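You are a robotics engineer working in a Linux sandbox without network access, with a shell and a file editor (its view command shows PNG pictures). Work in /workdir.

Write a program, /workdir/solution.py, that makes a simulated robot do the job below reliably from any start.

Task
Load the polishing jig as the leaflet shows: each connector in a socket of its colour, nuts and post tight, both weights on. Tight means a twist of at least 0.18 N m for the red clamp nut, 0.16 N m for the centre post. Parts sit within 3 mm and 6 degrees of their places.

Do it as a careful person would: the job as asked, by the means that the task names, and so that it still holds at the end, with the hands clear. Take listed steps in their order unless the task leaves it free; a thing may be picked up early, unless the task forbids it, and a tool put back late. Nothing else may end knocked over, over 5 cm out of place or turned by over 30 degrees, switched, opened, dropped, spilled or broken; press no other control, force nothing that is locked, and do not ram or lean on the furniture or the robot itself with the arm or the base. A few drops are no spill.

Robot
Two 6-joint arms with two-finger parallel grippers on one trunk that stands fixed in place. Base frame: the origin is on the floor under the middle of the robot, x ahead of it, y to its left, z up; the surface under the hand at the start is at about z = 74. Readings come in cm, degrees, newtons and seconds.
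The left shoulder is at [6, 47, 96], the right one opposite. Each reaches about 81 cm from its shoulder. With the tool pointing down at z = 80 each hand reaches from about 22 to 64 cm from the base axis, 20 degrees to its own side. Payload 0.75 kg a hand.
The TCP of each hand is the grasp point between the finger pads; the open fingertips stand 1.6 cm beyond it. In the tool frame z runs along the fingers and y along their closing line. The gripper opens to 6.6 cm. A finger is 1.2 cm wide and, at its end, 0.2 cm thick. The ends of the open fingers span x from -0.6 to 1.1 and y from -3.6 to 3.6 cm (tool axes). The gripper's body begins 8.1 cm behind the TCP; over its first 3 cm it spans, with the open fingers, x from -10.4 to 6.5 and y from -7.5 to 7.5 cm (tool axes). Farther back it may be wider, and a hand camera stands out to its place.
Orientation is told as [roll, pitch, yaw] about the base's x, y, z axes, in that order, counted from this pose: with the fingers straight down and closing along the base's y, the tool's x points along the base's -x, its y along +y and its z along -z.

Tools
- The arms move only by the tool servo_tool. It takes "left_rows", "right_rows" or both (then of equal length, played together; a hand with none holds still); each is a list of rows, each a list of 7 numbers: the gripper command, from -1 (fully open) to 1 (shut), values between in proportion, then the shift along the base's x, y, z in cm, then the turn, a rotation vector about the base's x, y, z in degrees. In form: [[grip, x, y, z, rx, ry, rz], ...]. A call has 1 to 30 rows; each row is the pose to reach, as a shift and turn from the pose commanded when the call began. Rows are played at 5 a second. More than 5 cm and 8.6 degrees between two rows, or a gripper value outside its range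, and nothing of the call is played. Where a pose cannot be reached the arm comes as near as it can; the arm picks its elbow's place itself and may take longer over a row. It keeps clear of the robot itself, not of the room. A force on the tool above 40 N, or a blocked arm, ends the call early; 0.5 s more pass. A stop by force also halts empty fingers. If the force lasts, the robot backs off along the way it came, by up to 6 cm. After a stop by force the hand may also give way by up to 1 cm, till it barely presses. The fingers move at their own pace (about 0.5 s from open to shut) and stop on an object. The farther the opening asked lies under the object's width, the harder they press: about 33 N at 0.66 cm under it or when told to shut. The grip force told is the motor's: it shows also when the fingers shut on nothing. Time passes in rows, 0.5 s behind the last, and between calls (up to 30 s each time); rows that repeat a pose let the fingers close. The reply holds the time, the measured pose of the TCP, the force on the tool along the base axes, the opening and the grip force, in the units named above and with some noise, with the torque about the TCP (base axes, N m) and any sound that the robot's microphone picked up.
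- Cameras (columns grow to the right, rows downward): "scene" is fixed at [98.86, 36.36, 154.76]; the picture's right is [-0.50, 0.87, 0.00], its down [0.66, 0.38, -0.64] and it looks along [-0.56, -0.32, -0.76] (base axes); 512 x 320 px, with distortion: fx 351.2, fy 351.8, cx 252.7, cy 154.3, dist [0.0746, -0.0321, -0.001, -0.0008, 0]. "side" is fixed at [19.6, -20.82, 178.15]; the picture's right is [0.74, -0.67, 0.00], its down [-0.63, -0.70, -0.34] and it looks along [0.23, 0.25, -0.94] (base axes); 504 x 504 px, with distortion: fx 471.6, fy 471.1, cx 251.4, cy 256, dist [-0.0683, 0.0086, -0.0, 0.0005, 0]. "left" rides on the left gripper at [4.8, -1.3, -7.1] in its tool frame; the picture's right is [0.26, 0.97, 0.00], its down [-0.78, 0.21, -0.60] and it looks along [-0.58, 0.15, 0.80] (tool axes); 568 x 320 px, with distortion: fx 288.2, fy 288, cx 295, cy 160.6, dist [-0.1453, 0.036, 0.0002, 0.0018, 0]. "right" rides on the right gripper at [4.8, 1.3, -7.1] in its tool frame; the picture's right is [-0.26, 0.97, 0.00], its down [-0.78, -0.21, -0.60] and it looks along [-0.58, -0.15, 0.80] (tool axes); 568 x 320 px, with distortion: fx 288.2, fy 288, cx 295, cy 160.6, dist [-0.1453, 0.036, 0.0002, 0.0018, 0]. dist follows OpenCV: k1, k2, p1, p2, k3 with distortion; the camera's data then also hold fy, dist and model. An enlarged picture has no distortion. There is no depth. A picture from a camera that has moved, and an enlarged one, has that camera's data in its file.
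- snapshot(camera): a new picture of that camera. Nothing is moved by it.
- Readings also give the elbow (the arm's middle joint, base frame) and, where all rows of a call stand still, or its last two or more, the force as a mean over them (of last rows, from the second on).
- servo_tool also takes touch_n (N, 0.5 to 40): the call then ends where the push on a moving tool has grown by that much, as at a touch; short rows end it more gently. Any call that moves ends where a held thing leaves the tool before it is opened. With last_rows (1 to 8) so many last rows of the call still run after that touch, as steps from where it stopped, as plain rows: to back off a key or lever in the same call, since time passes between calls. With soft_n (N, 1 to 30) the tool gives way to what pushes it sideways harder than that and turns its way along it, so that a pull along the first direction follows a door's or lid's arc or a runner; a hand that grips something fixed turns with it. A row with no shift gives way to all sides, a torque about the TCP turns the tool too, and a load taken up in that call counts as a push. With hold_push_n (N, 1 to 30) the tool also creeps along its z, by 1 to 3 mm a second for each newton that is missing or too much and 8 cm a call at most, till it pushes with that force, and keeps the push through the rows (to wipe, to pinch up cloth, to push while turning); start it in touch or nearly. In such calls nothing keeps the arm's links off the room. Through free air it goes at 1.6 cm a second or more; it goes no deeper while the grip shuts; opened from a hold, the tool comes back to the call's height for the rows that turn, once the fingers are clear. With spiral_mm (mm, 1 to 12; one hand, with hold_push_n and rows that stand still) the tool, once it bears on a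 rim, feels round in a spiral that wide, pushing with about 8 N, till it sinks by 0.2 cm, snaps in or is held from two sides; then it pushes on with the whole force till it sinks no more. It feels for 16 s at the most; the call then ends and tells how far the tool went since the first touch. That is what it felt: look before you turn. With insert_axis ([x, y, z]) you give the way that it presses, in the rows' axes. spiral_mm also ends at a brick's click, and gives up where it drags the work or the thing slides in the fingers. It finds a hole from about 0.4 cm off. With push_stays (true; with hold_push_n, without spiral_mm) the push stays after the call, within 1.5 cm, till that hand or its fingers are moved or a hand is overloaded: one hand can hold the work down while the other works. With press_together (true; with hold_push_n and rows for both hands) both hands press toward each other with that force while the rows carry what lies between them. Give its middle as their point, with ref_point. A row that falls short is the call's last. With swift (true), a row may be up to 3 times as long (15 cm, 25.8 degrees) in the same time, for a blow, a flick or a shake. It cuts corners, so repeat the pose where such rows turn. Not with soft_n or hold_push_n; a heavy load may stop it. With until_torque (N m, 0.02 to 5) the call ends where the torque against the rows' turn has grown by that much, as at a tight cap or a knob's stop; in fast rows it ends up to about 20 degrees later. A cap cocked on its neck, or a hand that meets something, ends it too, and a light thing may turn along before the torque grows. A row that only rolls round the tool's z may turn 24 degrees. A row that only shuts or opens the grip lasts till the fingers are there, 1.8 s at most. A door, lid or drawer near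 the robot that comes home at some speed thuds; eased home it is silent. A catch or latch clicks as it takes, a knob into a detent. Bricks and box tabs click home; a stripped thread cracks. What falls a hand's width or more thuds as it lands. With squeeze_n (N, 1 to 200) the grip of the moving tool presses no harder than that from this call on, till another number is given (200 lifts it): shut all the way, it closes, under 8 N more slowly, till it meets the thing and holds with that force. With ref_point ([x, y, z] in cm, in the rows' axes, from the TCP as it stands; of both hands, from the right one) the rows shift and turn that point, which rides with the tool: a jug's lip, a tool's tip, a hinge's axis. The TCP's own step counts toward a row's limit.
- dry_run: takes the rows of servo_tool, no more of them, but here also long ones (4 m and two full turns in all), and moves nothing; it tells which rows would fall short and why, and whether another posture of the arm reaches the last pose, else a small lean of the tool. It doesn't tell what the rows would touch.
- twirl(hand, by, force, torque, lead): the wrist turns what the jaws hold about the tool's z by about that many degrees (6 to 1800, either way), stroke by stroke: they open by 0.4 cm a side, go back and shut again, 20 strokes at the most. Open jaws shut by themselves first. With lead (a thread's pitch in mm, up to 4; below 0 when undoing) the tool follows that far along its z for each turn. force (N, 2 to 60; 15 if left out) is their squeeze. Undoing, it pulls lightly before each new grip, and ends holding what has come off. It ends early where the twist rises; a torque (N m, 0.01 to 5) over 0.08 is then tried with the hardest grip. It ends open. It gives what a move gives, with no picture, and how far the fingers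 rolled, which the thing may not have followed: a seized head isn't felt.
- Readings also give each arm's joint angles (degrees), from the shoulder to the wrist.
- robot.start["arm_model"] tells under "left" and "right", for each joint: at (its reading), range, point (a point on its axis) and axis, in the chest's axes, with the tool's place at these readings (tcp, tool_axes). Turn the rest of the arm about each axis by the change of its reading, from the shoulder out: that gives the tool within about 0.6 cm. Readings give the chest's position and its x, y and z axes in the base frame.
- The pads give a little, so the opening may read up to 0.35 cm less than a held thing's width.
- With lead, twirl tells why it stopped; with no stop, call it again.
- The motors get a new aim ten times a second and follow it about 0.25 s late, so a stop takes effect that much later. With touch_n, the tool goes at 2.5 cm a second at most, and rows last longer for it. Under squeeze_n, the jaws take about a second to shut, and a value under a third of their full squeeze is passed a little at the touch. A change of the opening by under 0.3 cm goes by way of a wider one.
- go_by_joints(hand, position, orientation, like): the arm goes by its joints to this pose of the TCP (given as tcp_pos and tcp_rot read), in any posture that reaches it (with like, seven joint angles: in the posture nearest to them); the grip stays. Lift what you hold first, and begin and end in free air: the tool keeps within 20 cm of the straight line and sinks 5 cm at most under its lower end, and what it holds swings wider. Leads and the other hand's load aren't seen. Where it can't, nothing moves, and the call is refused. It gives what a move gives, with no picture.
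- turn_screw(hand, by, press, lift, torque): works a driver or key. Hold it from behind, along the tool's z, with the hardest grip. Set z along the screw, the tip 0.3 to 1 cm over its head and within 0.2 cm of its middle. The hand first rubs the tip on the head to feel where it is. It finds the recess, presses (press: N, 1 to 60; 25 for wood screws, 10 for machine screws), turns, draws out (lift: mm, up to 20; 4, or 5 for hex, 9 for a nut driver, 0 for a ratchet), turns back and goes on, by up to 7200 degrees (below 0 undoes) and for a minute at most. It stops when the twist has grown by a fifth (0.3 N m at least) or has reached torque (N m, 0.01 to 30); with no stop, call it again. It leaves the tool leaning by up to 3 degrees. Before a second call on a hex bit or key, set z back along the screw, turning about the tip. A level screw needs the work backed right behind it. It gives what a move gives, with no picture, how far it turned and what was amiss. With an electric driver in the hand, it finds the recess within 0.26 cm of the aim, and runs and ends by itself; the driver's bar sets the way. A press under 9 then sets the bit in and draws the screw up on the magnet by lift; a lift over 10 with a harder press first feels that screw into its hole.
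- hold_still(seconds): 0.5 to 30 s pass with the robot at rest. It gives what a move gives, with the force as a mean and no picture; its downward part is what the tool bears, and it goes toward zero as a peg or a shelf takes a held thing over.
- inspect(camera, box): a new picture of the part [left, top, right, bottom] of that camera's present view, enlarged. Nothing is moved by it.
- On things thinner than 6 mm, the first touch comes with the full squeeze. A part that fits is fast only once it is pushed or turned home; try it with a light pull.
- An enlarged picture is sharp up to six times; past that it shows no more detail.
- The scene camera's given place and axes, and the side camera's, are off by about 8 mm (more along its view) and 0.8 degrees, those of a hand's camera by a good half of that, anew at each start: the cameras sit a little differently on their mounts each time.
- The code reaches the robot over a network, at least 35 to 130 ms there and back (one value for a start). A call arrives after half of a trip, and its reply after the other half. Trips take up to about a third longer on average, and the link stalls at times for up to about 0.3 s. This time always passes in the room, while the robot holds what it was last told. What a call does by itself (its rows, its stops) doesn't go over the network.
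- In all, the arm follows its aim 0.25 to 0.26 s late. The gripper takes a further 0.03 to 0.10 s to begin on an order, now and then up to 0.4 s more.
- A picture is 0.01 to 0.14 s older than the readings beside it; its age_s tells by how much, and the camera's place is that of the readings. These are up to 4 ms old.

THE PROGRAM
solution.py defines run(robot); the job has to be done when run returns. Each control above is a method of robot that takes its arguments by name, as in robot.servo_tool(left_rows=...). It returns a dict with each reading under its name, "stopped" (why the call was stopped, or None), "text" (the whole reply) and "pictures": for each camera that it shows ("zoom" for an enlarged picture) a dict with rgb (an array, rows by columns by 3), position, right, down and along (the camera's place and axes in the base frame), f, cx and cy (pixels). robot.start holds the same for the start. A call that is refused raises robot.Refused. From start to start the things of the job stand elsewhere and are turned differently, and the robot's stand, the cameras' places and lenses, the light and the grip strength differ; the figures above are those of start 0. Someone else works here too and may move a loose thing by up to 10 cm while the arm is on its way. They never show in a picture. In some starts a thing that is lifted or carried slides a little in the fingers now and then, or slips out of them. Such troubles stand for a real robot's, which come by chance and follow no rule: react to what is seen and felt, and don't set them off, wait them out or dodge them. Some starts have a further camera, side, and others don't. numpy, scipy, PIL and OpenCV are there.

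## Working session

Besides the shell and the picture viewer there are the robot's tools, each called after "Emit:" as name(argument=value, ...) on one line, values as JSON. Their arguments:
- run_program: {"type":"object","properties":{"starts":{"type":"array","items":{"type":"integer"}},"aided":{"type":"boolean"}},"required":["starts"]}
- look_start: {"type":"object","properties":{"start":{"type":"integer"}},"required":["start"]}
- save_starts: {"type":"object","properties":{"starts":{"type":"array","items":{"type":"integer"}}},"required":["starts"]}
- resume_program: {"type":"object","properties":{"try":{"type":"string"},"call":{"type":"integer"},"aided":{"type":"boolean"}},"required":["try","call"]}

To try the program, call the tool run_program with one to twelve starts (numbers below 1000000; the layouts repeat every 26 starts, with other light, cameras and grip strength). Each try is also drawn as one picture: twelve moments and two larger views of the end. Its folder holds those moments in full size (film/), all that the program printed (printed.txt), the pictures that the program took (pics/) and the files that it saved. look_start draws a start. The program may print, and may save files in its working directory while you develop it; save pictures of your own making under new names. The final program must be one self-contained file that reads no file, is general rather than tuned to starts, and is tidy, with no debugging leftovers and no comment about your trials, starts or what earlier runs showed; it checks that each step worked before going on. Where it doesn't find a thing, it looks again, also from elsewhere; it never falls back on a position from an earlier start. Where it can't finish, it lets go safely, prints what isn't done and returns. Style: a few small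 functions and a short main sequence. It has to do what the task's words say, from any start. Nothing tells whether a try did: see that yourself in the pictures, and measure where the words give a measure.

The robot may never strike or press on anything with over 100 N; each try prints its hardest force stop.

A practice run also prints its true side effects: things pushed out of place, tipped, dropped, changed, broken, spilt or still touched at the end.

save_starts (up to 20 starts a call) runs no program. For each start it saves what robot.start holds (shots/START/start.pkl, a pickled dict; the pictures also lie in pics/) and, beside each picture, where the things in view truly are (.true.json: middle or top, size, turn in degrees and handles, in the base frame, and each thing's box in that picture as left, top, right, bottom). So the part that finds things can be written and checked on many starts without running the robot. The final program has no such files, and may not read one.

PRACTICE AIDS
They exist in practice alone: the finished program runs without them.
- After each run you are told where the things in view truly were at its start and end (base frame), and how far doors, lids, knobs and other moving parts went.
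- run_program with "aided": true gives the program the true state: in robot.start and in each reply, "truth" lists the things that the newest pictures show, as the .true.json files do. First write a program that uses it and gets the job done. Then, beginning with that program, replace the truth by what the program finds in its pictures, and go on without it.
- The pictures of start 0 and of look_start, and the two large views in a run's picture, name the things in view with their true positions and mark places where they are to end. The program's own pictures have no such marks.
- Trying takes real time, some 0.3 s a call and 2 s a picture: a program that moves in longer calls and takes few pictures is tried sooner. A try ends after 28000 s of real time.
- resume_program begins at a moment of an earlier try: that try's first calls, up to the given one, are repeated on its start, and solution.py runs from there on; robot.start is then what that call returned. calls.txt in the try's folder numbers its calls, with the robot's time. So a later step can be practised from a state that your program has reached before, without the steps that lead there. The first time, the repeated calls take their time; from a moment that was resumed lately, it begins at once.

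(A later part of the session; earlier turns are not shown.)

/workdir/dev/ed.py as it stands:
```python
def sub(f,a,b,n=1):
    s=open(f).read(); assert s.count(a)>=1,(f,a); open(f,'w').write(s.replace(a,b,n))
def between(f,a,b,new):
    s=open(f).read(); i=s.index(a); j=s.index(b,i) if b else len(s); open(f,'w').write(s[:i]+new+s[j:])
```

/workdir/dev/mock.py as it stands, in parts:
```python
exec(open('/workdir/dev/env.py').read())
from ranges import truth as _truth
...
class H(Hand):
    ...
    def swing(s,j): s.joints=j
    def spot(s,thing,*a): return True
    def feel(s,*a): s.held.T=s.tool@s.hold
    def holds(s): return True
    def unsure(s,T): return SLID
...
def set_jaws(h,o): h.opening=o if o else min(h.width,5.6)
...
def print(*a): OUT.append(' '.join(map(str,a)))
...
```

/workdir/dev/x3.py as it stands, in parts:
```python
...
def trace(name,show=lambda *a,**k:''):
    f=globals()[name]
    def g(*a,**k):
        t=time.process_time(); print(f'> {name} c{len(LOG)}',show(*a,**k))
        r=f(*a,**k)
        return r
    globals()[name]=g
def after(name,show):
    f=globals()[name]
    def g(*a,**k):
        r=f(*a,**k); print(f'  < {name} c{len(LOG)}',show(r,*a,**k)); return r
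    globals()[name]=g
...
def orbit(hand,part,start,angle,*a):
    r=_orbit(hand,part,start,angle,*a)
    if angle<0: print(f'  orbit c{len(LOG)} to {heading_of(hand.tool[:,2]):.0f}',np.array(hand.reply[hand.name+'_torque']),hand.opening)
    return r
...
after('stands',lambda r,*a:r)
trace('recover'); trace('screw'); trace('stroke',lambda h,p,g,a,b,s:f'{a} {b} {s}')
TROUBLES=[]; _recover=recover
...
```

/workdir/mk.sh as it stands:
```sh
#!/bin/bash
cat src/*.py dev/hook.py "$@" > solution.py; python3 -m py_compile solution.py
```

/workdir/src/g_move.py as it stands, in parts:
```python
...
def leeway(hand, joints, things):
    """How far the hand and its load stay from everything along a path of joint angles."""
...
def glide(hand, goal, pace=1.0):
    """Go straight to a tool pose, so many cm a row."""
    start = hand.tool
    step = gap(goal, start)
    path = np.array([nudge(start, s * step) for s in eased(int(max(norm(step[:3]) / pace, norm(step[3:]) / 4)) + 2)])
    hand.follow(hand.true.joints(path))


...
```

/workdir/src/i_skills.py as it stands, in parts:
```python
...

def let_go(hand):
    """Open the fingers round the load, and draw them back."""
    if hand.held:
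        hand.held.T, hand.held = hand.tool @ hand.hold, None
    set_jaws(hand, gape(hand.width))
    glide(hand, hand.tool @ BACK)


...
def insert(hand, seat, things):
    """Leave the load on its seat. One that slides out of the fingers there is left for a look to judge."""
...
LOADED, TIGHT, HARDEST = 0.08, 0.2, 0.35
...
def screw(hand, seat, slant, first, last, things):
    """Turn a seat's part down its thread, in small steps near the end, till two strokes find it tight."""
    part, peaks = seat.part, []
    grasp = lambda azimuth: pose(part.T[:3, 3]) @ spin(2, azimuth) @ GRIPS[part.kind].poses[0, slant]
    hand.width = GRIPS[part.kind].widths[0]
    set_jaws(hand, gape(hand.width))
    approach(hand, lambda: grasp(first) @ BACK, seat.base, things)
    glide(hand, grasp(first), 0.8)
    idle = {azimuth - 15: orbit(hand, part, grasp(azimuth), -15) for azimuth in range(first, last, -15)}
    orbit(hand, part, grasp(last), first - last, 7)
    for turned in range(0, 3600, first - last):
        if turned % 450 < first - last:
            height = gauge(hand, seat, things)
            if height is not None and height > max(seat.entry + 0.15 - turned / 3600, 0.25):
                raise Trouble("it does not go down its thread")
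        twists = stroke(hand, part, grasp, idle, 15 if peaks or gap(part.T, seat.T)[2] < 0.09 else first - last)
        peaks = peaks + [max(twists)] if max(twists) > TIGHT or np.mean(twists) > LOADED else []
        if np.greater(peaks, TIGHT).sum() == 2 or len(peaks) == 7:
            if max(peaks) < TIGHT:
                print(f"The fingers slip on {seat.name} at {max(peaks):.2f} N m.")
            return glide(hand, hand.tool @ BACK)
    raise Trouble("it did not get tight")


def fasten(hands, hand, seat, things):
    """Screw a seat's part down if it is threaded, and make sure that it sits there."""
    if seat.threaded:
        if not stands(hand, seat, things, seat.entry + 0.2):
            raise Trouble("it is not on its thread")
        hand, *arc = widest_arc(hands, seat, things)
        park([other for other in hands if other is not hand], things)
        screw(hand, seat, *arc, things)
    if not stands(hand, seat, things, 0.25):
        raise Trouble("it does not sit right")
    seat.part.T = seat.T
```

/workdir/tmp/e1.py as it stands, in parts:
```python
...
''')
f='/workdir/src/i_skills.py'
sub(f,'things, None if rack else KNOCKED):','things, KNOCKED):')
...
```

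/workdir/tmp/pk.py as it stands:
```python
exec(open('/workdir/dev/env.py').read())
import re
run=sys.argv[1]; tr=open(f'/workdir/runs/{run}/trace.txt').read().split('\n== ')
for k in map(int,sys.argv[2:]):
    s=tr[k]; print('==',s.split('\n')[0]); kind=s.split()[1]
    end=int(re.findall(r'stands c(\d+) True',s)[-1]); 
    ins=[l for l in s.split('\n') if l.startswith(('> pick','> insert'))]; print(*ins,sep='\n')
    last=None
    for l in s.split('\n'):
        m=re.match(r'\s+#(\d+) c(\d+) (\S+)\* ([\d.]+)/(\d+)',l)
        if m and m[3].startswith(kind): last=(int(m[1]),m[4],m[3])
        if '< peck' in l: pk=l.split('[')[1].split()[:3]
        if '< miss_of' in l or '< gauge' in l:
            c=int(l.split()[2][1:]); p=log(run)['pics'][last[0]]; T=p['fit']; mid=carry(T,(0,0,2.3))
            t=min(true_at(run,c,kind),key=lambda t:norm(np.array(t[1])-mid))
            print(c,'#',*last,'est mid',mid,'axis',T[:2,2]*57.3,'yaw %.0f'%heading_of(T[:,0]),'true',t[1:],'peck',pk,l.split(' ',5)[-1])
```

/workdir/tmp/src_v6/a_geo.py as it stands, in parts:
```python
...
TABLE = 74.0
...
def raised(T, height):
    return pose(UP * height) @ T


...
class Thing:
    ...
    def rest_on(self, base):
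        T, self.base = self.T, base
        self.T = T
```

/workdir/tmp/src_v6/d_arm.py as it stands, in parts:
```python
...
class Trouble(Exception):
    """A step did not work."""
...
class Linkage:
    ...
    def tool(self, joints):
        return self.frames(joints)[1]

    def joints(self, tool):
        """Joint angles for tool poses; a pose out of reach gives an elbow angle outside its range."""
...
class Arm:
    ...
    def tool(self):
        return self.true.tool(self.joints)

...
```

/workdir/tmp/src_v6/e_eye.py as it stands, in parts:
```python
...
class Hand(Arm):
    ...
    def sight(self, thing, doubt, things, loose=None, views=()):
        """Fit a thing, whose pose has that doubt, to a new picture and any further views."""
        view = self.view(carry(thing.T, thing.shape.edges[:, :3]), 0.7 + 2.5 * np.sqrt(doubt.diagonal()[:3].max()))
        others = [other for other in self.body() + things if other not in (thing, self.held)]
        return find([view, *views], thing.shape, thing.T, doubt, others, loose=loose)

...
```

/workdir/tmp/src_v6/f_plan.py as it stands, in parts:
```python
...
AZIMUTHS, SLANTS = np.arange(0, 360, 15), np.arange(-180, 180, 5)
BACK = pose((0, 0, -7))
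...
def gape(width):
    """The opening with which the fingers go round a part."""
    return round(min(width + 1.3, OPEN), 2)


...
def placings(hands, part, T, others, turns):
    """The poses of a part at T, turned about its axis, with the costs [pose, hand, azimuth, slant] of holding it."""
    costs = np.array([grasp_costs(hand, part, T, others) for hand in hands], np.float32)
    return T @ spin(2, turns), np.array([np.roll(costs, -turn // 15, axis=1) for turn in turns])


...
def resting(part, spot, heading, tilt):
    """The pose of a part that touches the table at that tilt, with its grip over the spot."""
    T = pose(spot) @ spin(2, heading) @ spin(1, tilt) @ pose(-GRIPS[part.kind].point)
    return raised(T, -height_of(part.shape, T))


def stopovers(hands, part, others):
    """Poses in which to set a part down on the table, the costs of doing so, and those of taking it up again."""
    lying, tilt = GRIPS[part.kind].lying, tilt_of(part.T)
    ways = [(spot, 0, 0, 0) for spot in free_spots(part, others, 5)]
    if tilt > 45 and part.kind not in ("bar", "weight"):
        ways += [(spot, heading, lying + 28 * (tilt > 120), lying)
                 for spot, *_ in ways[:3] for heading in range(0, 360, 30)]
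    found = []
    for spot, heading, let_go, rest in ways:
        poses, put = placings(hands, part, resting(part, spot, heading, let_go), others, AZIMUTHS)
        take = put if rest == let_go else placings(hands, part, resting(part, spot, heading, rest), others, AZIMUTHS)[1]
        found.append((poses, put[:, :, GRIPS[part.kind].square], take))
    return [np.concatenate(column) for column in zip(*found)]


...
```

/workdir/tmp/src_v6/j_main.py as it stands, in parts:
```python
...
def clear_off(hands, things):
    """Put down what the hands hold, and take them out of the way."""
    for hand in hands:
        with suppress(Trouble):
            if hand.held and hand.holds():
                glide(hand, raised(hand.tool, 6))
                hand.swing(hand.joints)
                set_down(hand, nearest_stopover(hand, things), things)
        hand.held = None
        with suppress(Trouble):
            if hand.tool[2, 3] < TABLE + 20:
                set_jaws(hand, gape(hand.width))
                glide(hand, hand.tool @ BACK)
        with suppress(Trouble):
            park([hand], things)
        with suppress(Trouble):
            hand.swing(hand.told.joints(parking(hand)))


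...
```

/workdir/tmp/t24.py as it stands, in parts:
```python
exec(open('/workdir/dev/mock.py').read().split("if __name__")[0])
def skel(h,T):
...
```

```bash
cd /workdir; cat > tmp/e2.py <<'E'
import sys; sys.path.insert(0,'/workdir/dev')
from ed import *
f='/workdir/src/i_skills.py'
between(f,'        if np.greater(peaks, TIGHT).sum() == 2 or','def fasten(','''        if np.greater(peaks, TIGHT).sum() == 2:
            break
    else:
        if len(peaks) < 7:
            raise Trouble("it did not get tight")
        print(f"The fingers slip on {seat.name} at about {max(peaks):.2f} N m.")
    glide(hand, hand.tool @ BACK)


''')
sub(f,'''    let_go(hand)
    seat.part, part.T = part, raised(seat.T, seat.entry * seat.threaded)
    part.rest_on(jig)
''','''    hand.held, seat.part, part.T = None, part, raised(seat.T, seat.entry * seat.threaded)
    part.rest_on(jig)
    let_go(hand)
''')
f='/workdir/src/j_main.py'
sub(f,'''            if hand.tool[2, 3] < TABLE + 20:
                set_jaws(hand, gape(hand.width))
                glide(hand, hand.tool @ BACK)
''','''            if leeway(hand, hand.joints[None], things) < 3:
                let_go(hand)
''')
f='/workdir/src/f_plan.py'
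sub(f,'''    for spot, heading, let_go, rest in ways:
        poses, put = placings(hands, part, resting(part, spot, heading, let_go), others, AZIMUTHS)
        take = put if rest == let_go else placings''','''    for spot, heading, held, rest in ways:
        poses, put = placings(hands, part, resting(part, spot, heading, held), others, AZIMUTHS)
        take = put if rest == held else placings''')
sub('/workdir/dev/x3.py',"trace('stroke',lambda h,p,g,a,b,s:f'{a} {b} {s}')","after('stroke',lambda r,*a:np.array(r))")
sub('/workdir/dev/x3.py',"    if angle<0: print(","    if angle<0 and 0: print(")
sub('/workdir/dev/mock.py',"    def spot(s,thing,*a): return True\n","    def spot(s,thing,*a): return True\n    def sight(s,thing,*a): return thing\n")
E
python3 tmp/e2.py; cat > dev/tw.py <<'E'
import sys,re,glob
for d in sorted(glob.glob(f'/workdir/runs/{sys.argv[1]}_*'),key=lambda d:int(d.split('start')[1])):
    print(d.split('/')[-1]); cur=None
    def flush():
        if cur and cur['s']:
            st=cur['s']; free=[x for s in st[:-3] for x in s] or [0]
            print(f"   {cur['n'][:18]:18} {cur['a']} n={len(st)} small={sum(len(s)>1 for s in st)} free {min(free):.2f}..{max(free):.2f} last",' | '.join(' '.join(f'{x:.2f}' for x in s[-5:]) for s in st[-3:]),'g',*cur['g'][-3:])
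    name=''
    for l in open(d+'/trace.txt'):
        if l.startswith('=='): name=l[7:].strip()
        if '< widest_arc' in l: flush(); cur=dict(n=name,a=re.sub(r'np.int64|[() \']','',l.split(' ',5)[-1].strip()),s=[],g=[])
        if cur and '< stroke' in l: cur['s'].append([float(x) for x in l.split('[')[1].split(']')[0].split()])
        if cur and '< gauge' in l and name==cur['n']: cur['g'].append(l.split()[-1])
    flush()
E
(OMP_NUM_THREADS=1 python3 dev/mock.py '[0,2,4,6,8,10,12]' > tmp/mockA.txt 2>&1 &  OMP_NUM_THREADS=1 python3 dev/mock.py '[3,7,13,15,17,21,24]' > tmp/mockB.txt 2>&1; wait); cat tmp/mockA.txt tmp/mockB.txt | cut -c1-600
```

```text
0 (51, 2) bl:L30/1+4 bl:L30/1+1 be:L20/0+1 be:L20/0+1 te:L25/0+1 te:L30/0+2 ba:L40/1+3 ba:L25/1+2 ba:L25/2+1 nu:R40/1+2 ~L90 nu:R35/1+2 ~L135 nu:R40/3+1 ~R120 po:R35/1+2 ~L120 we:R30/0+1 we:R30/1+2 cpu 45
2 (51, 7) bl:L25/0+2 bl:L20/0+1 be:L5/0+1 be:L5/0+1 te:L15/0+0 te:L20/0+1 ba:L30/1+2 ba:L20/1+1 ba:L30/2+1 nu:L30/1+1 ~L120 nu:R45/1+3 ~L135 nu:R145/2+2> nu:L35/1+1 ~L135 po:L15/0+1 ~L135 we:L20/0+0 we:R45/2+3 cpu 87
4 (51, -8) bl:R45/3+3 bl:L40/2+4 be:L35/1+2 be:L35/1+2 te:L40/1+2 te:L15/0+0> te:R10/0+0 ba:R25/0+2 ba:R20/1+1 ba:R25/3+2 nu:R25/0+1 ~R135 nu:R20/0+0 ~R135 nu:R20/1+0 ~R135 po:R20/1+1 ~R135 we:R15/0+0 we:R25/1+2 cpu 87
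6 (51, -3) bl:L15/0+0> bl:R25/0+1 bl:L35/1+3 be:L30/1+2 be:L25/1+1 te:L30/1+1 te:L20/1+0> te:R20/0+1 ba:R40/1+2 ba:L25/1+2 ba:L40/1+2 nu:R35/1+1 ~R90 nu:R30/1+1 ~L120 nu:R25/1+1 ~R135 po:R25/1+1 ~R120 we:R25/0+1 we:R20/1+2 cpu 74
8 (51, 2) bl:L30/1+4 bl:L30/1+1 be:L20/1+1 be:L20/1+1 te:L25/0+1 te:L30/1+2 ba:L40/1+3 ba:L20/0+2 ba:L35s/3+1 nu:R40/1+2 ~L90 nu:R35/1+2 ~L135 nu:R25/0+1 ~R120 po:R30/0+2 ~L120 we:R35/1+1 we:R35/1+2 cpu 51
10 (51, 2) bl:L30/1+4 bl:L30/1+1 be:L20/0+1 be:L20/0+1 te:L25/0+1 te:L30/0+2 ba:L40/2+3 ba:R35/1+2 ba:L30s/2+1 nu:L35/1+1 ~L90 nu:R40/1+1 ~L135 nu:R25/0+1 ~R120 po:R35/1+2 ~L120 we:R30/1+1 we:R35/6+2 cpu 59
12 (56, 7) bl:L45/1+3 bl:L25/1+2 be:L20/0+1 be:L20/0+1 te:L25/0+1 te:L30/0+2 ba:L35/2+4 ba:L25/0+2 ba:L35s/3+1 nu:L35/1+2 ~L75 nu:L45/3+2 ~L135 nu:R45/1+3 ~L105 po:R30/1+0> po:L30/1+1 ~L105 we:L25/0+1 we:R45/2+5 cpu 45
3 (56, 2) bl:L50/1+6 bl:L40/1+3 be:L30/0+2 be:L25/0+1 te:L30/0+1 te:L40/1+3 ba:L50/5+9 ba:L25/2+2 ba:L35/1+2 nu:L45/1+3 ~L60 nu:R45/2+3 ~L120 nu:R35/2+2 ~R90 po:R45/1+2 ~L90 we:R40/1+1 we:R40/1+3 cpu 40
7 (51, -8) ! we:R25/2+0> bl:L5/0+0> bl:R20/0+1 bl:L10/0+0> bl:R25/0+2 be:L35/1+2 be:L35/1+2 te:L40/1+2 te:L5/0+0> te:R10/0+0 ba:R25/1+1 ba:L30/1+1> ba:R20/0+1 ba:L50/5+4 nu:R25/0+1 ~R135 nu:R20/0+0 ~R135 nu:R5/0+0 ~R135 po:R15/0+1 ~R135 we:R15/0+0 we:R15/1+2 cpu 84
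13 (56, -3) bl:L10/0+0> bl:R35/1+2 bl:L40/3+5 be:L35/1+3 be:L35/1+2 te:L40/1+2 te:L55/2+5 ba:R45/3+6 ba:L35/2+3 ba:L45/1+3 nu:R45/1+2 ~R75 nu:R40/1+1 ~L90 nu:R30/1+1 ~R120 po:R35/1+1 ~R90 we:R30/0+1 we:R35/3+2 cpu 50
15 (56, -8) ! HAUL hook [ 2.93 -8.51] bar R az105 sl40 13.9 [ 0.62 -1.8 ] [f-0.2 carry_out weight] [f-0.1 recover weight] bl:L10/0+0> bl:R30/0+1 bl:L15/0+0> bl:R40/1+3 be:L50/3+4 be:L40/2+3 te:L50/1+4 te:L15/0+0> te:R20/0+1 ba:R35/2+3 ba:R25/1+1 ba:R40/6+3 nu:R35/1+1 ~R90 nu:R35/2+1 ~R105 nu:L40/3+1> nu:R20/0+1 ~R135 po:R25/0+1 ~R120 we:R25/0+1 we:R30/2+2 cpu 67
17 (56, -3) bl:L10/0+0> bl:R35/1+2 bl:L40/4+4 be:L35/1+3 be:L30/1+2 te:L40/1+2 te:L15/0+0> te:R30/1+2 ba:L15/0+1> ba:R45/3+6 ba:L35/2+3 ba:L40s/3+8 nu:R45/1+2 ~R75 nu:R35/2+2 ~L90 nu:R-140/2+3> nu:L45/2+4 ~R120 po:R35/1+1 ~R90 we:R30/0+1 we:R35/1+2 cpu 86
21 (51, -8) bl:R25/1+1 bl:R25/1+2 be:R20/1+1 be:R35/2+1 te:R30/1+1 te:R25/1+1 ba:L5/0+1> ba:R20/1+2 ba:L30/2+3 ba:L50ss/6+4 nu:R20/0+1 ~R135 nu:R20/0+0 ~R135 nu:R20/0+0 ~R135 po:R15/0+1 ~R135 we:R15/0+0 we:R20/1+1 cpu 84
24 (56, -3) bl:L5/0+0> bl:R40/1+2 bl:L40/2+5 be:L30/2+3 be:L40/1+2 te:L40/1+2 te:L10/0+0> te:R25/1+2 ba:L10/0+0> ba:R45/4+6 ba:L35/2+3 ba:L40s/4+4 nu:R45/1+2 ~R75 nu:R40/1+1 ~L90 nu:R145/2+2> nu:L45/1+3 ~R120 po:R35/1+1 ~R90 we:R30/1+1 we:R35/1+2 cpu 67
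```

```bash
cd /workdir; ./mk.sh dev/x2.py dev/x3.py
```

```text
(no output)
```

Emit:
run_program(starts=[18,20,21,9,43,24,55,60], aided=true)

```text
start 18: the program ran to its end; ended at 2202 s after 1404 calls; force stops 0; side effects: none; picture: runs/031_start18/film.png
truly, at the start (base frame, cm): blue stub connector middle [49.6, 15.6, 76.9], turned -101.0 degrees; blue stub connector middle [52.9, 11.3, 76.9], turned -101.0 degrees; clamp bar middle [33.1, 6.4, 74.4], turned 174.0 degrees; beige stub connector middle [48.9, 12.0, 76.9], turned -101.0 degrees; beige stub connector middle [54.2, 18.4, 76.9], turned -101.0 degrees; clamp bar middle [56.2, 27.3, 74.4], turned -73.0 degrees; teal stub connector middle [50.3, 19.1, 76.9], turned -101.0 degrees; teal stub connector middle [53.5, 14.8, 76.9], turned -101.0 degrees; clamp bar middle [62.7, -11.7, 74.4], turned 19.0 degrees; ring weight middle [73.3, -35.0, 74.7], turned 159.0 degrees; ring weight middle [57.4, -35.8, 74.7], turned 27.0 degrees; red clamp nut middle [50.8, -40.3, 75.4], turned 127.0 degrees; red clamp nut middle [31.7, -21.7, 75.4], turned 30.0 degrees; red clamp nut middle [31.1, -15.6, 75.4], turned 130.0 degrees; centre post middle [37.1, -2.4, 79.8], turned 10.0 degrees; nut board middle [44.5, -26.5, 74.6], turned -90.0 degrees
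truly, at the end (base frame, cm): blue stub connector middle [54.8, -4.9, 78.5], turned -91.0 degrees; blue stub connector middle [54.8, -1.2, 78.5], turned -88.0 degrees; clamp bar middle [49.2, 0.3, 79.1], turned -152.0 degrees; beige stub connector middle [50.8, 1.2, 78.5], turned -151.0 degrees; beige stub connector middle [47.5, -0.6, 78.5], turned -151.0 degrees; clamp bar middle [49.1, -6.3, 79.1], turned -29.0 degrees; teal stub connector middle [47.4, -5.3, 78.5], turned -30.0 degrees; teal stub connector middle [50.7, -7.2, 78.5], turned -30.0 degrees; clamp bar middle [54.8, -3.0, 79.1], turned 91.0 degrees; ring weight middle [51.1, -3.0, 86.1], turned -127.0 degrees; ring weight middle [51.1, -3.0, 84.7], turned 11.0 degrees; red clamp nut middle [54.8, -3.1, 80.9], turned 93.0 degrees; red clamp nut middle [49.0, -6.3, 80.9], turned 109.0 degrees; red clamp nut middle [49.2, 0.3, 80.9], turned 16.0 degrees; centre post middle [51.0, -3.0, 82.0], turned 63.0 degrees
c1400 The jig is loaded.
c1404 cpu 152 pics 418

start 20: the program ran to its end; ended at 2147 s after 1347 calls; force stops 0; side effects: none; picture: runs/031_start20/film.png
truly, at the start (base frame, cm): blue stub connector middle [56.5, 21.0, 76.9], turned -62.0 degrees; blue stub connector middle [61.8, 19.7, 76.9], turned -62.0 degrees; clamp bar middle [38.8, 14.8, 74.4], turned 54.0 degrees; beige stub connector middle [58.2, 17.9, 76.9], turned -62.0 degrees; beige stub connector middle [58.4, 26.1, 76.9], turned -62.0 degrees; clamp bar middle [53.4, 43.9, 74.4], turned -128.0 degrees; teal stub connector middle [54.8, 24.2, 76.9], turned -62.0 degrees; teal stub connector middle [60.1, 22.9, 76.9], turned -62.0 degrees; clamp bar middle [36.4, 4.8, 74.4], turned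 -122.0 degrees; ring weight middle [54.3, -40.2, 74.7], turned 107.0 degrees; ring weight middle [62.7, -19.9, 74.7], turned 4.0 degrees; red clamp nut middle [27.7, -25.4, 75.4], turned -117.0 degrees; red clamp nut middle [50.9, -31.2, 75.4], turned 163.0 degrees; red clamp nut middle [53.7, -23.9, 75.4], turned -130.0 degrees; centre post middle [60.5, -9.3, 79.8], turned -52.0 degrees; jig plate middle [51.0, 2.0, 77.5], turned -90.0 degrees
truly, at the end (base frame, cm): blue stub connector middle [54.8, 3.8, 78.5], turned -91.0 degrees; blue stub connector middle [54.8, 0.1, 78.5], turned -91.0 degrees; clamp bar middle [49.2, 5.3, 79.1], turned -152.0 degrees; beige stub connector middle [47.5, 4.4, 78.5], turned 29.0 degrees; beige stub connector middle [50.8, 6.2, 78.5], turned 29.0 degrees; clamp bar middle [54.8, 1.9, 79.1], turned 89.0 degrees; teal stub connector middle [47.4, -0.2, 78.5], turned -32.0 degrees; teal stub connector middle [50.7, -2.2, 78.5], turned -31.0 degrees; clamp bar middle [49.0, -1.2, 79.1], turned -31.0 degrees; ring weight middle [51.1, 2.0, 84.7], turned 76.0 degrees; ring weight middle [51.1, 2.0, 86.1], turned -12.0 degrees; red clamp nut middle [49.0, -1.3, 80.9], turned 100.0 degrees; red clamp nut middle [54.8, 1.9, 80.9], turned -123.0 degrees; red clamp nut middle [49.2, 5.3, 80.9], turned 178.0 degrees; centre post middle [51.0, 2.0, 82.0], turned -15.0 degrees; connector rack middle [58.4, 21.9, 74.7], turned -62.0 degrees
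c1343 The jig is loaded.
c1347 cpu 118 pics 401

start 21: the program ran to its end; ended at 2121 s after 1386 calls; force stops 0; side effects: none; picture: runs/031_start21/film.png
truly, at the start (base frame, cm): blue stub connector middle [36.1, 7.6, 76.9], turned -81.0 degrees; blue stub connector middle [40.6, 4.7, 76.9], turned -81.0 degrees; clamp bar middle [57.8, 4.8, 74.4], turned 12.0 degrees; beige stub connector middle [36.6, 4.1, 76.9], turned -81.0 degrees; beige stub connector middle [39.4, 11.8, 76.9], turned -81.0 degrees; clamp bar middle [49.9, 16.7, 74.4], turned -39.0 degrees; teal stub connector middle [35.5, 11.2, 76.9], turned -81.0 degrees; teal stub connector middle [40.0, 8.3, 76.9], turned -81.0 degrees; clamp bar middle [40.9, 19.2, 74.4], turned -45.0 degrees; ring weight middle [33.6, -8.5, 74.7], turned -107.0 degrees; ring weight middle [63.4, -42.1, 74.7], turned -84.0 degrees; red clamp nut middle [65.3, -51.2, 75.4], turned 59.0 degrees; red clamp nut middle [52.1, -40.3, 75.4], turned -77.0 degrees; red clamp nut middle [54.5, -47.3, 75.4], turned -96.0 degrees; centre post middle [56.1, -19.8, 79.8], turned -174.0 degrees; connector rack middle [38.0, 7.9, 74.7], turned -81.0 degrees
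truly, at the end (base frame, cm): blue stub connector middle [54.8, -6.2, 78.5], turned -91.0 degrees; blue stub connector middle [54.8, -9.9, 78.5], turned -88.0 degrees; clamp bar middle [49.1, -11.2, 79.1], turned -31.0 degrees; beige stub connector middle [50.8, -3.7, 78.5], turned -151.0 degrees; beige stub connector middle [47.5, -5.6, 78.5], turned -150.0 degrees; clamp bar middle [54.8, -8.0, 79.1], turned 91.0 degrees; teal stub connector middle [47.4, -10.2, 78.5], turned 149.0 degrees; teal stub connector middle [50.7, -12.2, 78.5], turned -31.0 degrees; clamp bar middle [49.1, -4.7, 79.1], turned 30.0 degrees; ring weight middle [51.1, -7.9, 84.7], turned -54.0 degrees; ring weight middle [51.1, -8.0, 86.1], turned -36.0 degrees; red clamp nut middle [49.0, -11.3, 80.9], turned 44.0 degrees; red clamp nut middle [54.8, -8.1, 80.9], turned -109.0 degrees; red clamp nut middle [49.2, -4.7, 80.9], turned -6.0 degrees; centre post middle [51.0, -8.0, 82.0], turned -143.0 degrees; nut board middle [44.5, -31.5, 74.6], turned -90.0 degrees
c418 Trouble with the bar on the blue connectors: the part is not where it was.
c1383 The jig is loaded.
c1386 cpu 151 pics 429

start 9: the program ran to its end; ended at 2072 s after 1347 calls; force stops 0; side effects: none; picture: runs/031_start9/film.png
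truly, at the start (base frame, cm): blue stub connector middle [38.5, 16.1, 76.9], turned -114.0 degrees; blue stub connector middle [40.7, 11.2, 76.9], turned -114.0 degrees; clamp bar middle [54.7, 26.4, 74.4], turned -135.0 degrees; beige stub connector middle [37.1, 12.8, 76.9], turned -114.0 degrees; beige stub connector middle [43.6, 17.8, 76.9], turned -114.0 degrees; clamp bar middle [35.4, -8.9, 74.4], turned -21.0 degrees; teal stub connector middle [39.9, 19.4, 76.9], turned -114.0 degrees; teal stub connector middle [42.2, 14.5, 76.9], turned -114.0 degrees; clamp bar middle [64.5, 19.0, 74.4], turned -82.0 degrees; ring weight middle [57.9, -37.2, 74.7], turned -90.0 degrees; ring weight middle [64.9, -46.3, 74.7], turned -149.0 degrees; red clamp nut middle [59.8, -24.4, 75.4], turned -173.0 degrees; red clamp nut middle [59.0, 6.4, 75.4], turned -162.0 degrees; red clamp nut middle [57.7, -49.6, 75.4], turned -99.0 degrees; centre post middle [63.9, -8.7, 79.8], turned 58.0 degrees; connector rack middle [40.3, 15.3, 74.7], turned -114.0 degrees
truly, at the end (base frame, cm): blue stub connector middle [54.8, -6.2, 78.5], turned -91.0 degrees; blue stub connector middle [54.7, -9.9, 78.5], turned -91.0 degrees; clamp bar middle [49.2, -4.8, 79.1], turned -150.0 degrees; beige stub connector middle [50.8, -3.8, 78.5], turned -151.0 degrees; beige stub connector middle [47.5, -5.6, 78.5], turned -151.0 degrees; clamp bar middle [54.8, -8.1, 79.1], turned 91.0 degrees; teal stub connector middle [47.4, -10.3, 78.5], turned -31.0 degrees; teal stub connector middle [50.7, -12.2, 78.5], turned 149.0 degrees; clamp bar middle [49.1, -11.2, 79.1], turned -32.0 degrees; ring weight middle [51.1, -8.0, 84.7], turned -81.0 degrees; ring weight middle [51.1, -7.9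, 86.1], turned -149.0 degrees; red clamp nut middle [49.2, -4.7, 80.9], turned 166.0 degrees; red clamp nut middle [49.1, -11.3, 80.9], turned -169.0 degrees; red clamp nut middle [54.8, -8.1, 80.9], turned -112.0 degrees; centre post middle [51.0, -8.0, 82.0], turned 119.0 degrees; nut board middle [44.5, -31.5, 74.6], turned -90.0 degrees
c477 Trouble with the bar on the teal connectors: it slipped out.
c1344 The jig is loaded.
c1347 cpu 130 pics 414

start 43: the program ran to its end; ended at 2767 s after 1704 calls; force stops 0; side effects: none; picture: runs/031_start43/film.png
truly, at the start (base frame, cm): blue stub connector middle [52.1, 19.9, 76.9], turned -96.0 degrees; blue stub connector middle [55.7, 15.9, 76.9], turned -96.0 degrees; clamp bar middle [62.0, 18.4, 74.4], turned -96.0 degrees; beige stub connector middle [51.7, 16.3, 76.9], turned -96.0 degrees; beige stub connector middle [56.4, 23.0, 76.9], turned -96.0 degrees; clamp bar middle [42.5, 16.6, 74.4], turned -1.0 degrees; teal stub connector middle [52.4, 23.5, 76.9], turned -96.0 degrees; teal stub connector middle [56.1, 19.5, 76.9], turned -96.0 degrees; clamp bar middle [49.5, 35.1, 74.4], turned -114.0 degrees; ring weight middle [39.3, -12.7, 74.7], turned -149.0 degrees; ring weight middle [40.0, -25.8, 74.7], turned -24.0 degrees; red clamp nut middle [55.6, -42.1, 75.4], turned -82.0 degrees; red clamp nut middle [65.5, -15.5, 75.4], turned 8.0 degrees; red clamp nut middle [55.1, -21.3, 75.8], turned -148.0 degrees; centre post middle [41.2, 0.3, 79.8], turned -71.0 degrees; nut board middle [49.6, -24.4, 74.6], turned -96.0 degrees
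truly, at the end (base frame, cm): blue stub connector middle [59.7, -4.9, 78.5], turned -91.0 degrees; blue stub connector middle [59.8, -1.2, 78.5], turned -91.0 degrees; clamp bar middle [54.1, -6.2, 79.1], turned -33.0 degrees; beige stub connector middle [55.8, 1.3, 78.5], turned -151.0 degrees; beige stub connector middle [52.5, -0.6, 78.5], turned -151.0 degrees; clamp bar middle [54.2, 0.4, 79.1], turned 29.0 degrees; teal stub connector middle [52.4, -5.2, 78.5], turned 148.0 degrees; teal stub connector middle [55.7, -7.2, 78.5], turned 149.0 degrees; clamp bar middle [59.7, -3.0, 79.1], turned 88.0 degrees; ring weight middle [56.0, -3.0, 86.1], turned -112.0 degrees; ring weight middle [56.0, -2.9, 84.7], turned -74.0 degrees; red clamp nut middle [59.8, -3.1, 80.9], turned -120.0 degrees; red clamp nut middle [54.2, 0.3, 80.9], turned 28.0 degrees; red clamp nut middle [54.0, -6.3, 80.9], turned -148.0 degrees; centre post middle [56.0, -3.0, 82.0], turned -23.0 degrees; nut board middle [49.6, -24.4, 74.6], turned -96.0 degrees
c1701 The jig is loaded.
c1704 cpu 234 pics 525

start 24: the program ran to its end; ended at 2432 s after 1606 calls; force stops 0; side effects: none; picture: runs/031_start24/film.png
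truly, at the start (base frame, cm): blue stub connector middle [53.1, 24.1, 76.9], turned -116.0 degrees; blue stub connector middle [55.2, 19.1, 76.9], turned -116.0 degrees; clamp bar middle [35.5, 17.1, 74.4], turned 157.0 degrees; beige stub connector middle [51.6, 20.8, 76.9], turned -116.0 degrees; beige stub connector middle [58.3, 25.6, 76.9], turned -116.0 degrees; clamp bar middle [46.1, 11.8, 74.4], turned 174.0 degrees; teal stub connector middle [54.7, 27.3, 76.9], turned -116.0 degrees; teal stub connector middle [56.7, 22.3, 76.9], turned -116.0 degrees; clamp bar middle [64.1, 8.9, 74.4], turned 119.0 degrees; ring weight middle [58.0, -35.1, 74.7], turned 23.0 degrees; ring weight middle [66.4, -36.0, 74.7], turned -15.0 degrees; red clamp nut middle [42.1, -42.0, 75.4], turned -90.0 degrees; red clamp nut middle [37.4, -16.3, 75.4], turned 47.0 degrees; red clamp nut middle [65.3, -20.3, 75.4], turned 32.0 degrees; centre post middle [35.4, -10.3, 79.8], turned -13.0 degrees; nut board middle [43.1, -28.8, 74.6], turned -103.0 degrees
truly, at the end (base frame, cm): blue stub connector middle [59.8, -4.9, 78.5], turned -91.0 degrees; blue stub connector middle [59.8, -1.1, 78.5], turned -91.0 degrees; clamp bar middle [54.2, 0.3, 79.1], turned -151.0 degrees; beige stub connector middle [52.5, -0.6, 78.5], turned -151.0 degrees; beige stub connector middle [55.8, 1.2, 78.5], turned -151.0 degrees; clamp bar middle [59.8, -3.0, 79.1], turned -89.0 degrees; teal stub connector middle [52.4, -5.3, 78.5], turned 149.0 degrees; teal stub connector middle [55.7, -7.2, 78.5], turned 149.0 degrees; clamp bar middle [54.0, -6.3, 79.1], turned 149.0 degrees; ring weight middle [56.0, -3.0, 84.7], turned 8.0 degrees; ring weight middle [56.1, -3.0, 86.1], turned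 19.0 degrees; red clamp nut middle [54.0, -6.3, 80.9], turned 123.0 degrees; red clamp nut middle [59.8, -3.1, 80.9], turned -35.0 degrees; red clamp nut middle [54.2, 0.3, 80.9], turned 12.0 degrees; centre post middle [56.0, -3.0, 82.0], turned -77.0 degrees; connector rack middle [54.9, 23.4, 74.7], turned -115.0 degrees
c1602 The jig is loaded.
c1606 cpu 149 pics 458

start 55: the program ran to its end; ended at 2473 s after 1682 calls; force stops 0; side effects: none; picture: runs/031_start55/film.png
truly, at the start (base frame, cm): blue stub connector middle [41.8, 20.0, 76.9], turned -77.0 degrees; blue stub connector middle [46.5, 17.4, 76.9], turned -77.0 degrees; clamp bar middle [65.0, 38.8, 74.4], turned -33.0 degrees; beige stub connector middle [42.6, 16.5, 76.9], turned -77.0 degrees; beige stub connector middle [44.9, 24.4, 76.9], turned -77.0 degrees; clamp bar middle [69.1, 27.1, 74.4], turned -9.0 degrees; teal stub connector middle [41.0, 23.5, 76.9], turned -77.0 degrees; teal stub connector middle [45.7, 20.9, 76.9], turned -77.0 degrees; clamp bar middle [38.7, 31.8, 74.4], turned -169.0 degrees; ring weight middle [67.1, -34.6, 74.7], turned 143.0 degrees; ring weight middle [47.6, -39.6, 74.7], turned 2.0 degrees; red clamp nut middle [41.8, 4.8, 75.4], turned -64.0 degrees; red clamp nut middle [57.1, -9.8, 75.4], turned -64.0 degrees; red clamp nut middle [62.5, -9.1, 75.4], turned -78.0 degrees; centre post middle [55.1, -43.9, 79.8], turned -111.0 degrees; nut board middle [49.5, -21.5, 74.6], turned -90.0 degrees
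truly, at the end (base frame, cm): blue stub connector middle [59.8, 0.1, 78.5], turned -91.0 degrees; blue stub connector middle [59.9, 3.8, 78.5], turned -91.0 degrees; clamp bar middle [54.2, 5.3, 79.1], turned -154.0 degrees; beige stub connector middle [55.8, 6.2, 78.5], turned -153.0 degrees; beige stub connector middle [52.5, 4.4, 78.5], turned 28.0 degrees; clamp bar middle [54.0, -1.2, 79.1], turned -30.0 degrees; teal stub connector middle [55.7, -2.2, 78.5], turned -31.0 degrees; teal stub connector middle [52.4, -0.2, 78.5], turned -31.0 degrees; clamp bar middle [59.9, 2.0, 79.1], turned -91.0 degrees; ring weight middle [56.0, 2.0, 86.1], turned 126.0 degrees; ring weight middle [56.1, 2.0, 84.7], turned -27.0 degrees; red clamp nut middle [59.8, 1.9, 80.9], turned -109.0 degrees; red clamp nut middle [54.2, 5.3, 80.9], turned -89.0 degrees; red clamp nut middle [54.0, -1.3, 80.9], turned -90.0 degrees; centre post middle [56.0, 2.0, 82.0], turned -21.0 degrees; connector rack middle [43.8, 20.2, 74.7], turned -77.0 degrees
c396 Trouble with a blue connector: it would not go on.
c1679 The jig is loaded.
c1682 cpu 125 pics 520

start 60: the program ran to its end; ended at 2148 s after 1407 calls; force stops 0; side effects: none; picture: runs/031_start60/film.png
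truly, at the start (base frame, cm): blue stub connector middle [56.0, 25.2, 76.9], turned -91.0 degrees; blue stub connector middle [59.9, 21.5, 76.9], turned -91.0 degrees; clamp bar middle [41.0, 26.4, 74.4], turned -115.0 degrees; beige stub connector middle [55.9, 21.6, 76.9], turned -91.0 degrees; beige stub connector middle [60.1, 28.7, 76.9], turned -91.0 degrees; clamp bar middle [37.7, 40.7, 74.4], turned 69.0 degrees; teal stub connector middle [56.1, 28.8, 76.9], turned -91.0 degrees; teal stub connector middle [60.0, 25.1, 76.9], turned -91.0 degrees; clamp bar middle [62.1, 12.5, 74.4], turned 4.0 degrees; ring weight middle [61.9, -13.0, 74.7], turned 92.0 degrees; ring weight middle [68.1, -28.4, 74.7], turned 112.0 degrees; red clamp nut middle [54.0, -29.0, 75.4], turned 154.0 degrees; red clamp nut middle [34.5, -27.0, 75.4], turned -97.0 degrees; red clamp nut middle [50.6, -39.3, 75.4], turned 70.0 degrees; centre post middle [37.1, -11.9, 79.8], turned 75.0 degrees; connector rack middle [58.0, 25.2, 74.7], turned -91.0 degrees
truly, at the end (base frame, cm): blue stub connector middle [54.8, 0.1, 78.5], turned -91.0 degrees; blue stub connector middle [54.8, 3.8, 78.5], turned -91.0 degrees; clamp bar middle [54.8, 1.9, 79.1], turned 90.0 degrees; beige stub connector middle [50.9, 6.2, 78.5], turned 29.0 degrees; beige stub connector middle [47.5, 4.4, 78.5], turned -151.0 degrees; clamp bar middle [49.2, 5.3, 79.1], turned -151.0 degrees; teal stub connector middle [47.4, -0.2, 78.5], turned -30.0 degrees; teal stub connector middle [50.7, -2.2, 78.5], turned -31.0 degrees; clamp bar middle [49.0, -1.2, 79.1], turned -30.0 degrees; ring weight middle [51.0, 2.0, 86.1], turned 71.0 degrees; ring weight middle [51.0, 2.0, 84.7], turned 155.0 degrees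; red clamp nut middle [49.0, -1.3, 80.9], turned 90.0 degrees; red clamp nut middle [49.2, 5.3, 80.9], turned 179.0 degrees; red clamp nut middle [54.8, 1.9, 80.9], turned 39.0 degrees; centre post middle [51.0, 2.0, 82.0], turned -3.0 degrees; nut board middle [44.5, -21.5, 74.6], turned -90.0 degrees
c1404 The jig is loaded.
c1407 cpu 124 pics 449
```

```bash
cd /workdir; python3 dev/sum.py 031 | cut -c1-330; python3 dev/tw.py 031 | cut -c1-230
```

```text
start9 bl:R. bl:R. be:R. be:L.. te:L. te:R. bar:R. bar:L. bar:L!L. nut:R. nut:R. nut:L. cen:R. low:R.(2.68). upp:R.
     low #142jig*0.13/952 #145jig*0.11/924 #148jig*0.12/944 #151jig*0.11/925 #154jig*0.11/928 #164jig*0.09/815 #167jig*0.09/787 #170jig*0.10/914 #208jig*0.13/847 #211jig*0.09/837 #214jig*0.12/806 #227jig*0.13/670 #230jig*0.16/658 #233jig*0.14/778 18
start18 bl:L>R. bl:L. be:L. be:L..(0.23) te:L. te:L.. bar:R.. bar:R. bar:L. nut:R. nut:R. nut:R. cen:R. low:R. upp:R.
     low #203jig*0.30/900 #206jig*0.27/867 #209jig*0.27/907 #212jig*0.27/861 #215jig*0.18/856 #251jig*0.51/668 #254jig*0.46/658 #265jig*0.24/736 #268jig*0.24/724 #271jig*0.23/718 #274jig*0.22/718 #277jig*0.21/712 #280jig*0.11/756 #302jig*0.53/648 25
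start20 bl:L.(0.95). bl:L. be:L. be:L. te:L. te:L. bar:L. bar:L. bar:L. nut:R. nut:R. nut:R. cen:R. low:R. upp:R.
     low #377jig*0.00/0 #391jig*0.00/0 2
start21 bl:R.. bl:R. be:R. be:R. te:R. te:R.(0.92). bar:L!L>R. bar:L. bar:L. nut:R. nut:R. nut:R. cen:R. low:R. upp:R..
     low #199bar*0.00/312 1
start24 bl:L>R. bl:L. be:L. be:L.(0.97)... te:L.(0.99). te:L>R. bar:L>R.. bar:L. bar:L. nut:R. nut:R. nut:R>L. cen:R. low:R. upp:R.
     low #300jig*0.46/670 #303jig*0.47/685 #306jig*0.45/681 #309jig*0.47/659 #312jig*0.47/664 #379jig*0.41/490 #382jig*0.40/470 #385jig*0.38/476 #388jig*0.40/470 #391jig*0.41/457 #394jig*0.38/672 #422jig*0.54/630 #425jig*0.51/617 #434jig*0.00/0 15
start43 bl:L>R..(0.21) bl:L. be:L..(0.27) be:L. te:L. te:L>R.. bar:L>R. bar:L.(0.56).. bar:L>R. nut:R. nut:R. nut:RHRHR>L. cen:R. low:R. upp:R.
     low #501jig*0.00/0 1
start55 bl:L. bl:L.................!>L. be:L. be:L. te:L. te:L. bar:L. bar:L. bar:L. nut:L. nut:R. nut:R. cen:R. low:R. upp:R.
     low #496jig*0.00/0 #510jig*0.00/0 2
start60 bl:L. bl:L. be:L.......(0.26) be:L.... te:L. te:L. bar:L.. bar:L. bar:L. nut:R. nut:R. nut:R. cen:R. low:R. upp:R.
     low #87jig*0.23/979 #90jig*0.21/1037 #93jig*0.23/972 #103jig*0.23/1036 #106jig*0.23/1036 #109jig*0.23/1036 #119jig*0.23/1035 #122jig*0.17/1042 #125jig*0.23/967 #128jig*0.17/1042 #131jig*0.22/968 #134jig*0.23/967 #137jig*0.24/970 #140jig*0.18/1042 66
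031_start9
   nut at the blue co right,35,105,-30 n=15 small=3 free -0.02..0.05 last 0.02 0.05 0.06 0.06 0.06 | 0.20 0.26 0.20 0.25 0.25 | 0.17 0.21 0.25 0.15 0.38 g 0.13 0.02 0.0
   nut at the beige c right,30,105,-30 n=15 small=4 free -0.01..0.10 last -0.01 0.02 0.03 0.08 0.11 | 0.18 0.22 0.31 0.20 0.23 | 0.16 0.28 0.24 0.20 0.26 g 0.15 0.04 0.02
   nut at the teal co right,5,60,-75 n=16 small=2 free 0.00..0.07 last 0.19 | 0.14 0.21 0.30 0.17 0.24 | 0.16 0.31 0.25 0.19 0.27 g 0.24 0.11 0.1
   centre post c1096  right,25,120,-15 n=12 small=3 free -0.03..0.09 last 0.02 0.03 0.05 0.01 0.01 | 0.06 0.12 0.28 0.43 | 0.40 g 0.1 -0.03 -0.08
031_start18
   nut at the blue co right,40,90,-15 n=19 small=4 free -0.05..0.06 last 0.04 0.04 0.09 0.13 0.20 | 0.20 0.20 0.25 0.14 0.24 | 0.19 0.29 0.20 0.16 0.31 g 0.12 -0.0 -0.04
   nut at the beige c right,35,105,-15 n=16 small=2 free -0.01..0.04 last 0.05 | 0.04 0.07 0.20 0.18 0.25 | 0.21 0.27 0.19 0.28 0.36 g 0.13 0.02 -0.01
   nut at the teal co right,15,105,-30 n=15 small=4 free -0.04..0.09 last -0.02 0.01 0.09 0.04 0.13 | 0.24 0.19 0.20 0.33 0.16 | 0.18 0.14 0.30 0.20 0.18 g 0.09 0.04 0.09
   centre post c1151  right,35,105,-15 n=13 small=4 free -0.06..0.12 last 0.06 | 0.00 0.16 0.30 0.25 0.37 | 0.41 g 0.18 0.04 -0.0
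031_start20
   nut at the blue co left,40,0,-90 n=21 small=5 free -0.03..0.10 last -0.01 0.05 0.00 0.10 0.04 | 0.03 0.03 0.10 0.29 0.37 | 0.13 0.25 0.28 0.08 0.41 g 0.16 0.03 0.04
   nut at the beige c left,25,30,-105 n=15 small=5 free -0.06..0.12 last 0.02 0.00 0.02 0.06 0.13 | 0.24 0.33 0.11 0.21 0.39 | 0.31 0.30 0.15 0.33 0.30 g 0.13 0.02 0.02
   nut at the teal co right,35,105,-15 n=16 small=2 free 0.00..0.08 last 0.04 | 0.03 0.07 0.16 0.21 0.29 | 0.21 0.31 0.21 0.23 0.36 g 0.14 -0.03 0.04
   centre post c1110  left,40,15,-105 n=13 small=2 free -0.02..0.05 last 0.03 | 0.05 0.03 0.15 0.22 0.51 | 0.19 0.32 0.41 g 0.16 0.03 0.03
031_start21
   nut at the blue co right,30,105,-30 n=15 small=2 free 0.00..0.08 last 0.04 | 0.21 0.26 0.15 0.20 0.27 | 0.20 0.20 0.13 0.25 0.19 g 0.17 0.03 0.02
   nut at the beige c right,30,105,-30 n=15 small=3 free -0.03..0.06 last -0.01 0.04 0.02 0.01 0.12 | 0.23 0.15 0.17 0.21 0.19 | 0.13 0.16 0.32 0.13 0.21 g 0.14 0.02 0.03
   nut at the teal co right,5,60,-75 n=15 small=3 free 0.01..0.07 last 0.02 0.05 0.02 0.09 0.14 | 0.23 0.22 0.10 0.23 0.22 | 0.24 0.13 0.10 0.25 0.13 g 0.14 0.02 0.04
   centre post c1132  right,20,105,-30 n=12 small=2 free 0.05..0.08 last 0.10 | 0.09 0.27 0.31 0.17 0.30 | 0.12 0.29 0.30 0.13 0.30 g 0.17 0.05 0.03
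031_start24
   nut at the blue co right,45,75,15 n=31 small=10 free 0.01..0.10 last 0.02 0.07 0.08 0.11 | 0.15 0.27 0.18 0.25 | 0.33 0.25 0.22 0.40 g 0.11 -0.05 -0.03
   nut at the beige c left,40,0,-90 n=21 small=4 free 0.01..0.06 last 0.03 0.00 0.11 0.00 0.03 | 0.05 0.01 0.12 0.18 0.31 | 0.14 0.41 g 0.13 0.0 0.03
   nut at the teal co right,40,105,-15 n=16 small=3 free -0.01..0.04 last -0.04 -0.01 0.09 0.08 0.00 | 0.04 0.06 0.24 0.23 0.13 | 0.25 0.31 0.15 0.21 0.41 g 0.12 -0.0 -0.04
   centre post c1331  right,45,90,0 n=17 small=5 free 0.00..0.13 last 0.01 0.08 0.07 0.05 0.04 | 0.06 0.15 0.29 0.34 0.36 | 0.34 0.37 g 0.19 0.03 -0.02
031_start43
   nut at the blue co right,50,75,0 n=25 small=2 free -0.01..0.08 last 0.04 0.03 0.05 0.03 0.06 | 0.10 0.10 0.12 0.26 0.33 | 0.36 g 0.16 0.03 0.03
   nut at the beige c left,40,0,-90 n=21 small=3 free 0.00..0.07 last 0.07 0.05 0.04 0.02 0.06 | 0.08 0.12 0.23 0.33 0.23 | 0.35 g 0.12 0.0 0.04
   nut at the teal co right,35,90,-15 n=18 small=3 free -0.03..0.03 last -0.01 0.01 0.00 0.01 -0.03 | 0.07 0.02 0.07 0.13 0.24 | 0.22 0.18 0.33 0.11 0.26 g 0.24 0.14 0.02
   centre post c1435  right,40,75,0 n=20 small=2 free -0.01..0.06 last 0.04 | 0.07 0.19 0.36 | 0.25 0.38 g 0.21 0.08 0.03
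031_start55
   nut at the blue co left,45,345,300 n=41 small=10 free -0.03..0.13 last 0.02 0.09 0.10 | 0.16 0.27 0.30 | 0.25 0.08 0.27 g 0.1 -0.0 -0.06
   nut at the beige c left,35,15,-90 n=18 small=2 free 0.00..0.06 last 0.01 | 0.06 0.00 0.08 0.20 0.24 | 0.23 0.14 0.32 0.21 0.21 g 0.23 0.17 0.03
   nut at the teal co right,40,90,0 n=21 small=1 free 0.00..0.05 last 0.06 | 0.07 0.04 0.21 0.34 0.25 | 0.38 g 0.17 0.05 0.02
   centre post c1413  left,45,0,-90 n=17 small=4 free 0.00..0.11 last 0.06 | 0.00 0.10 0.18 0.30 0.34 | 0.45 g 0.2 0.0 0.01
031_start60
   nut at the blue co left,40,0,-90 n=21 small=4 free -0.05..0.06 last 0.01 0.02 0.05 0.01 -0.02 | 0.05 0.09 0.23 0.23 0.41 | 0.26 0.38 g 0.14 0.02 -0.03
   nut at the beige c left,25,30,-105 n=15 small=2 free -0.06..-0.01 last 0.04 | 0.17 0.31 0.42 | 0.25 0.31 0.28 0.29 0.40 g 0.17 0.0 -0.02
   nut at the teal co right,35,105,-15 n=16 small=3 free -0.03..0.11 last -0.01 0.03 0.05 0.05 0.06 | 0.04 0.08 0.25 0.31 0.45 | 0.37 g 0.12 0.12 0.06
   centre post c1172  left,40,15,-105 n=13 small=0 free 0.01..0.06 last 0.04 | 0.30 | 0.46 g 0.2 0.04 -0.03
```

```bash
cd /workdir; python3 tmp/pk.py 031_start55 1 | cut -c1-200
```

```text
== a blue connector c127 t238.1
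> pick c127 left blue az255 sl50 [42.38 20.84 74.75] tilt 0
> insert c141 a blue connector az-1
157 # 98 0.87 blue* est mid [60.77  1.29 79.47] axis [-0.47 -0.85] yaw 92 true ([59.8, 0.2, 79.4], 1, -89.0) peck ['0.', '0.05', '-0.12'] [0.09 0.96]
170 # 101 0.85 blue* est mid [60.78  1.19 78.52] axis [-0.13 -0.04] yaw 92 true ([59.8, 0.1, 78.5], 0, -90.0) peck ['0.', '0.05', '-0.12'] 0.03
```

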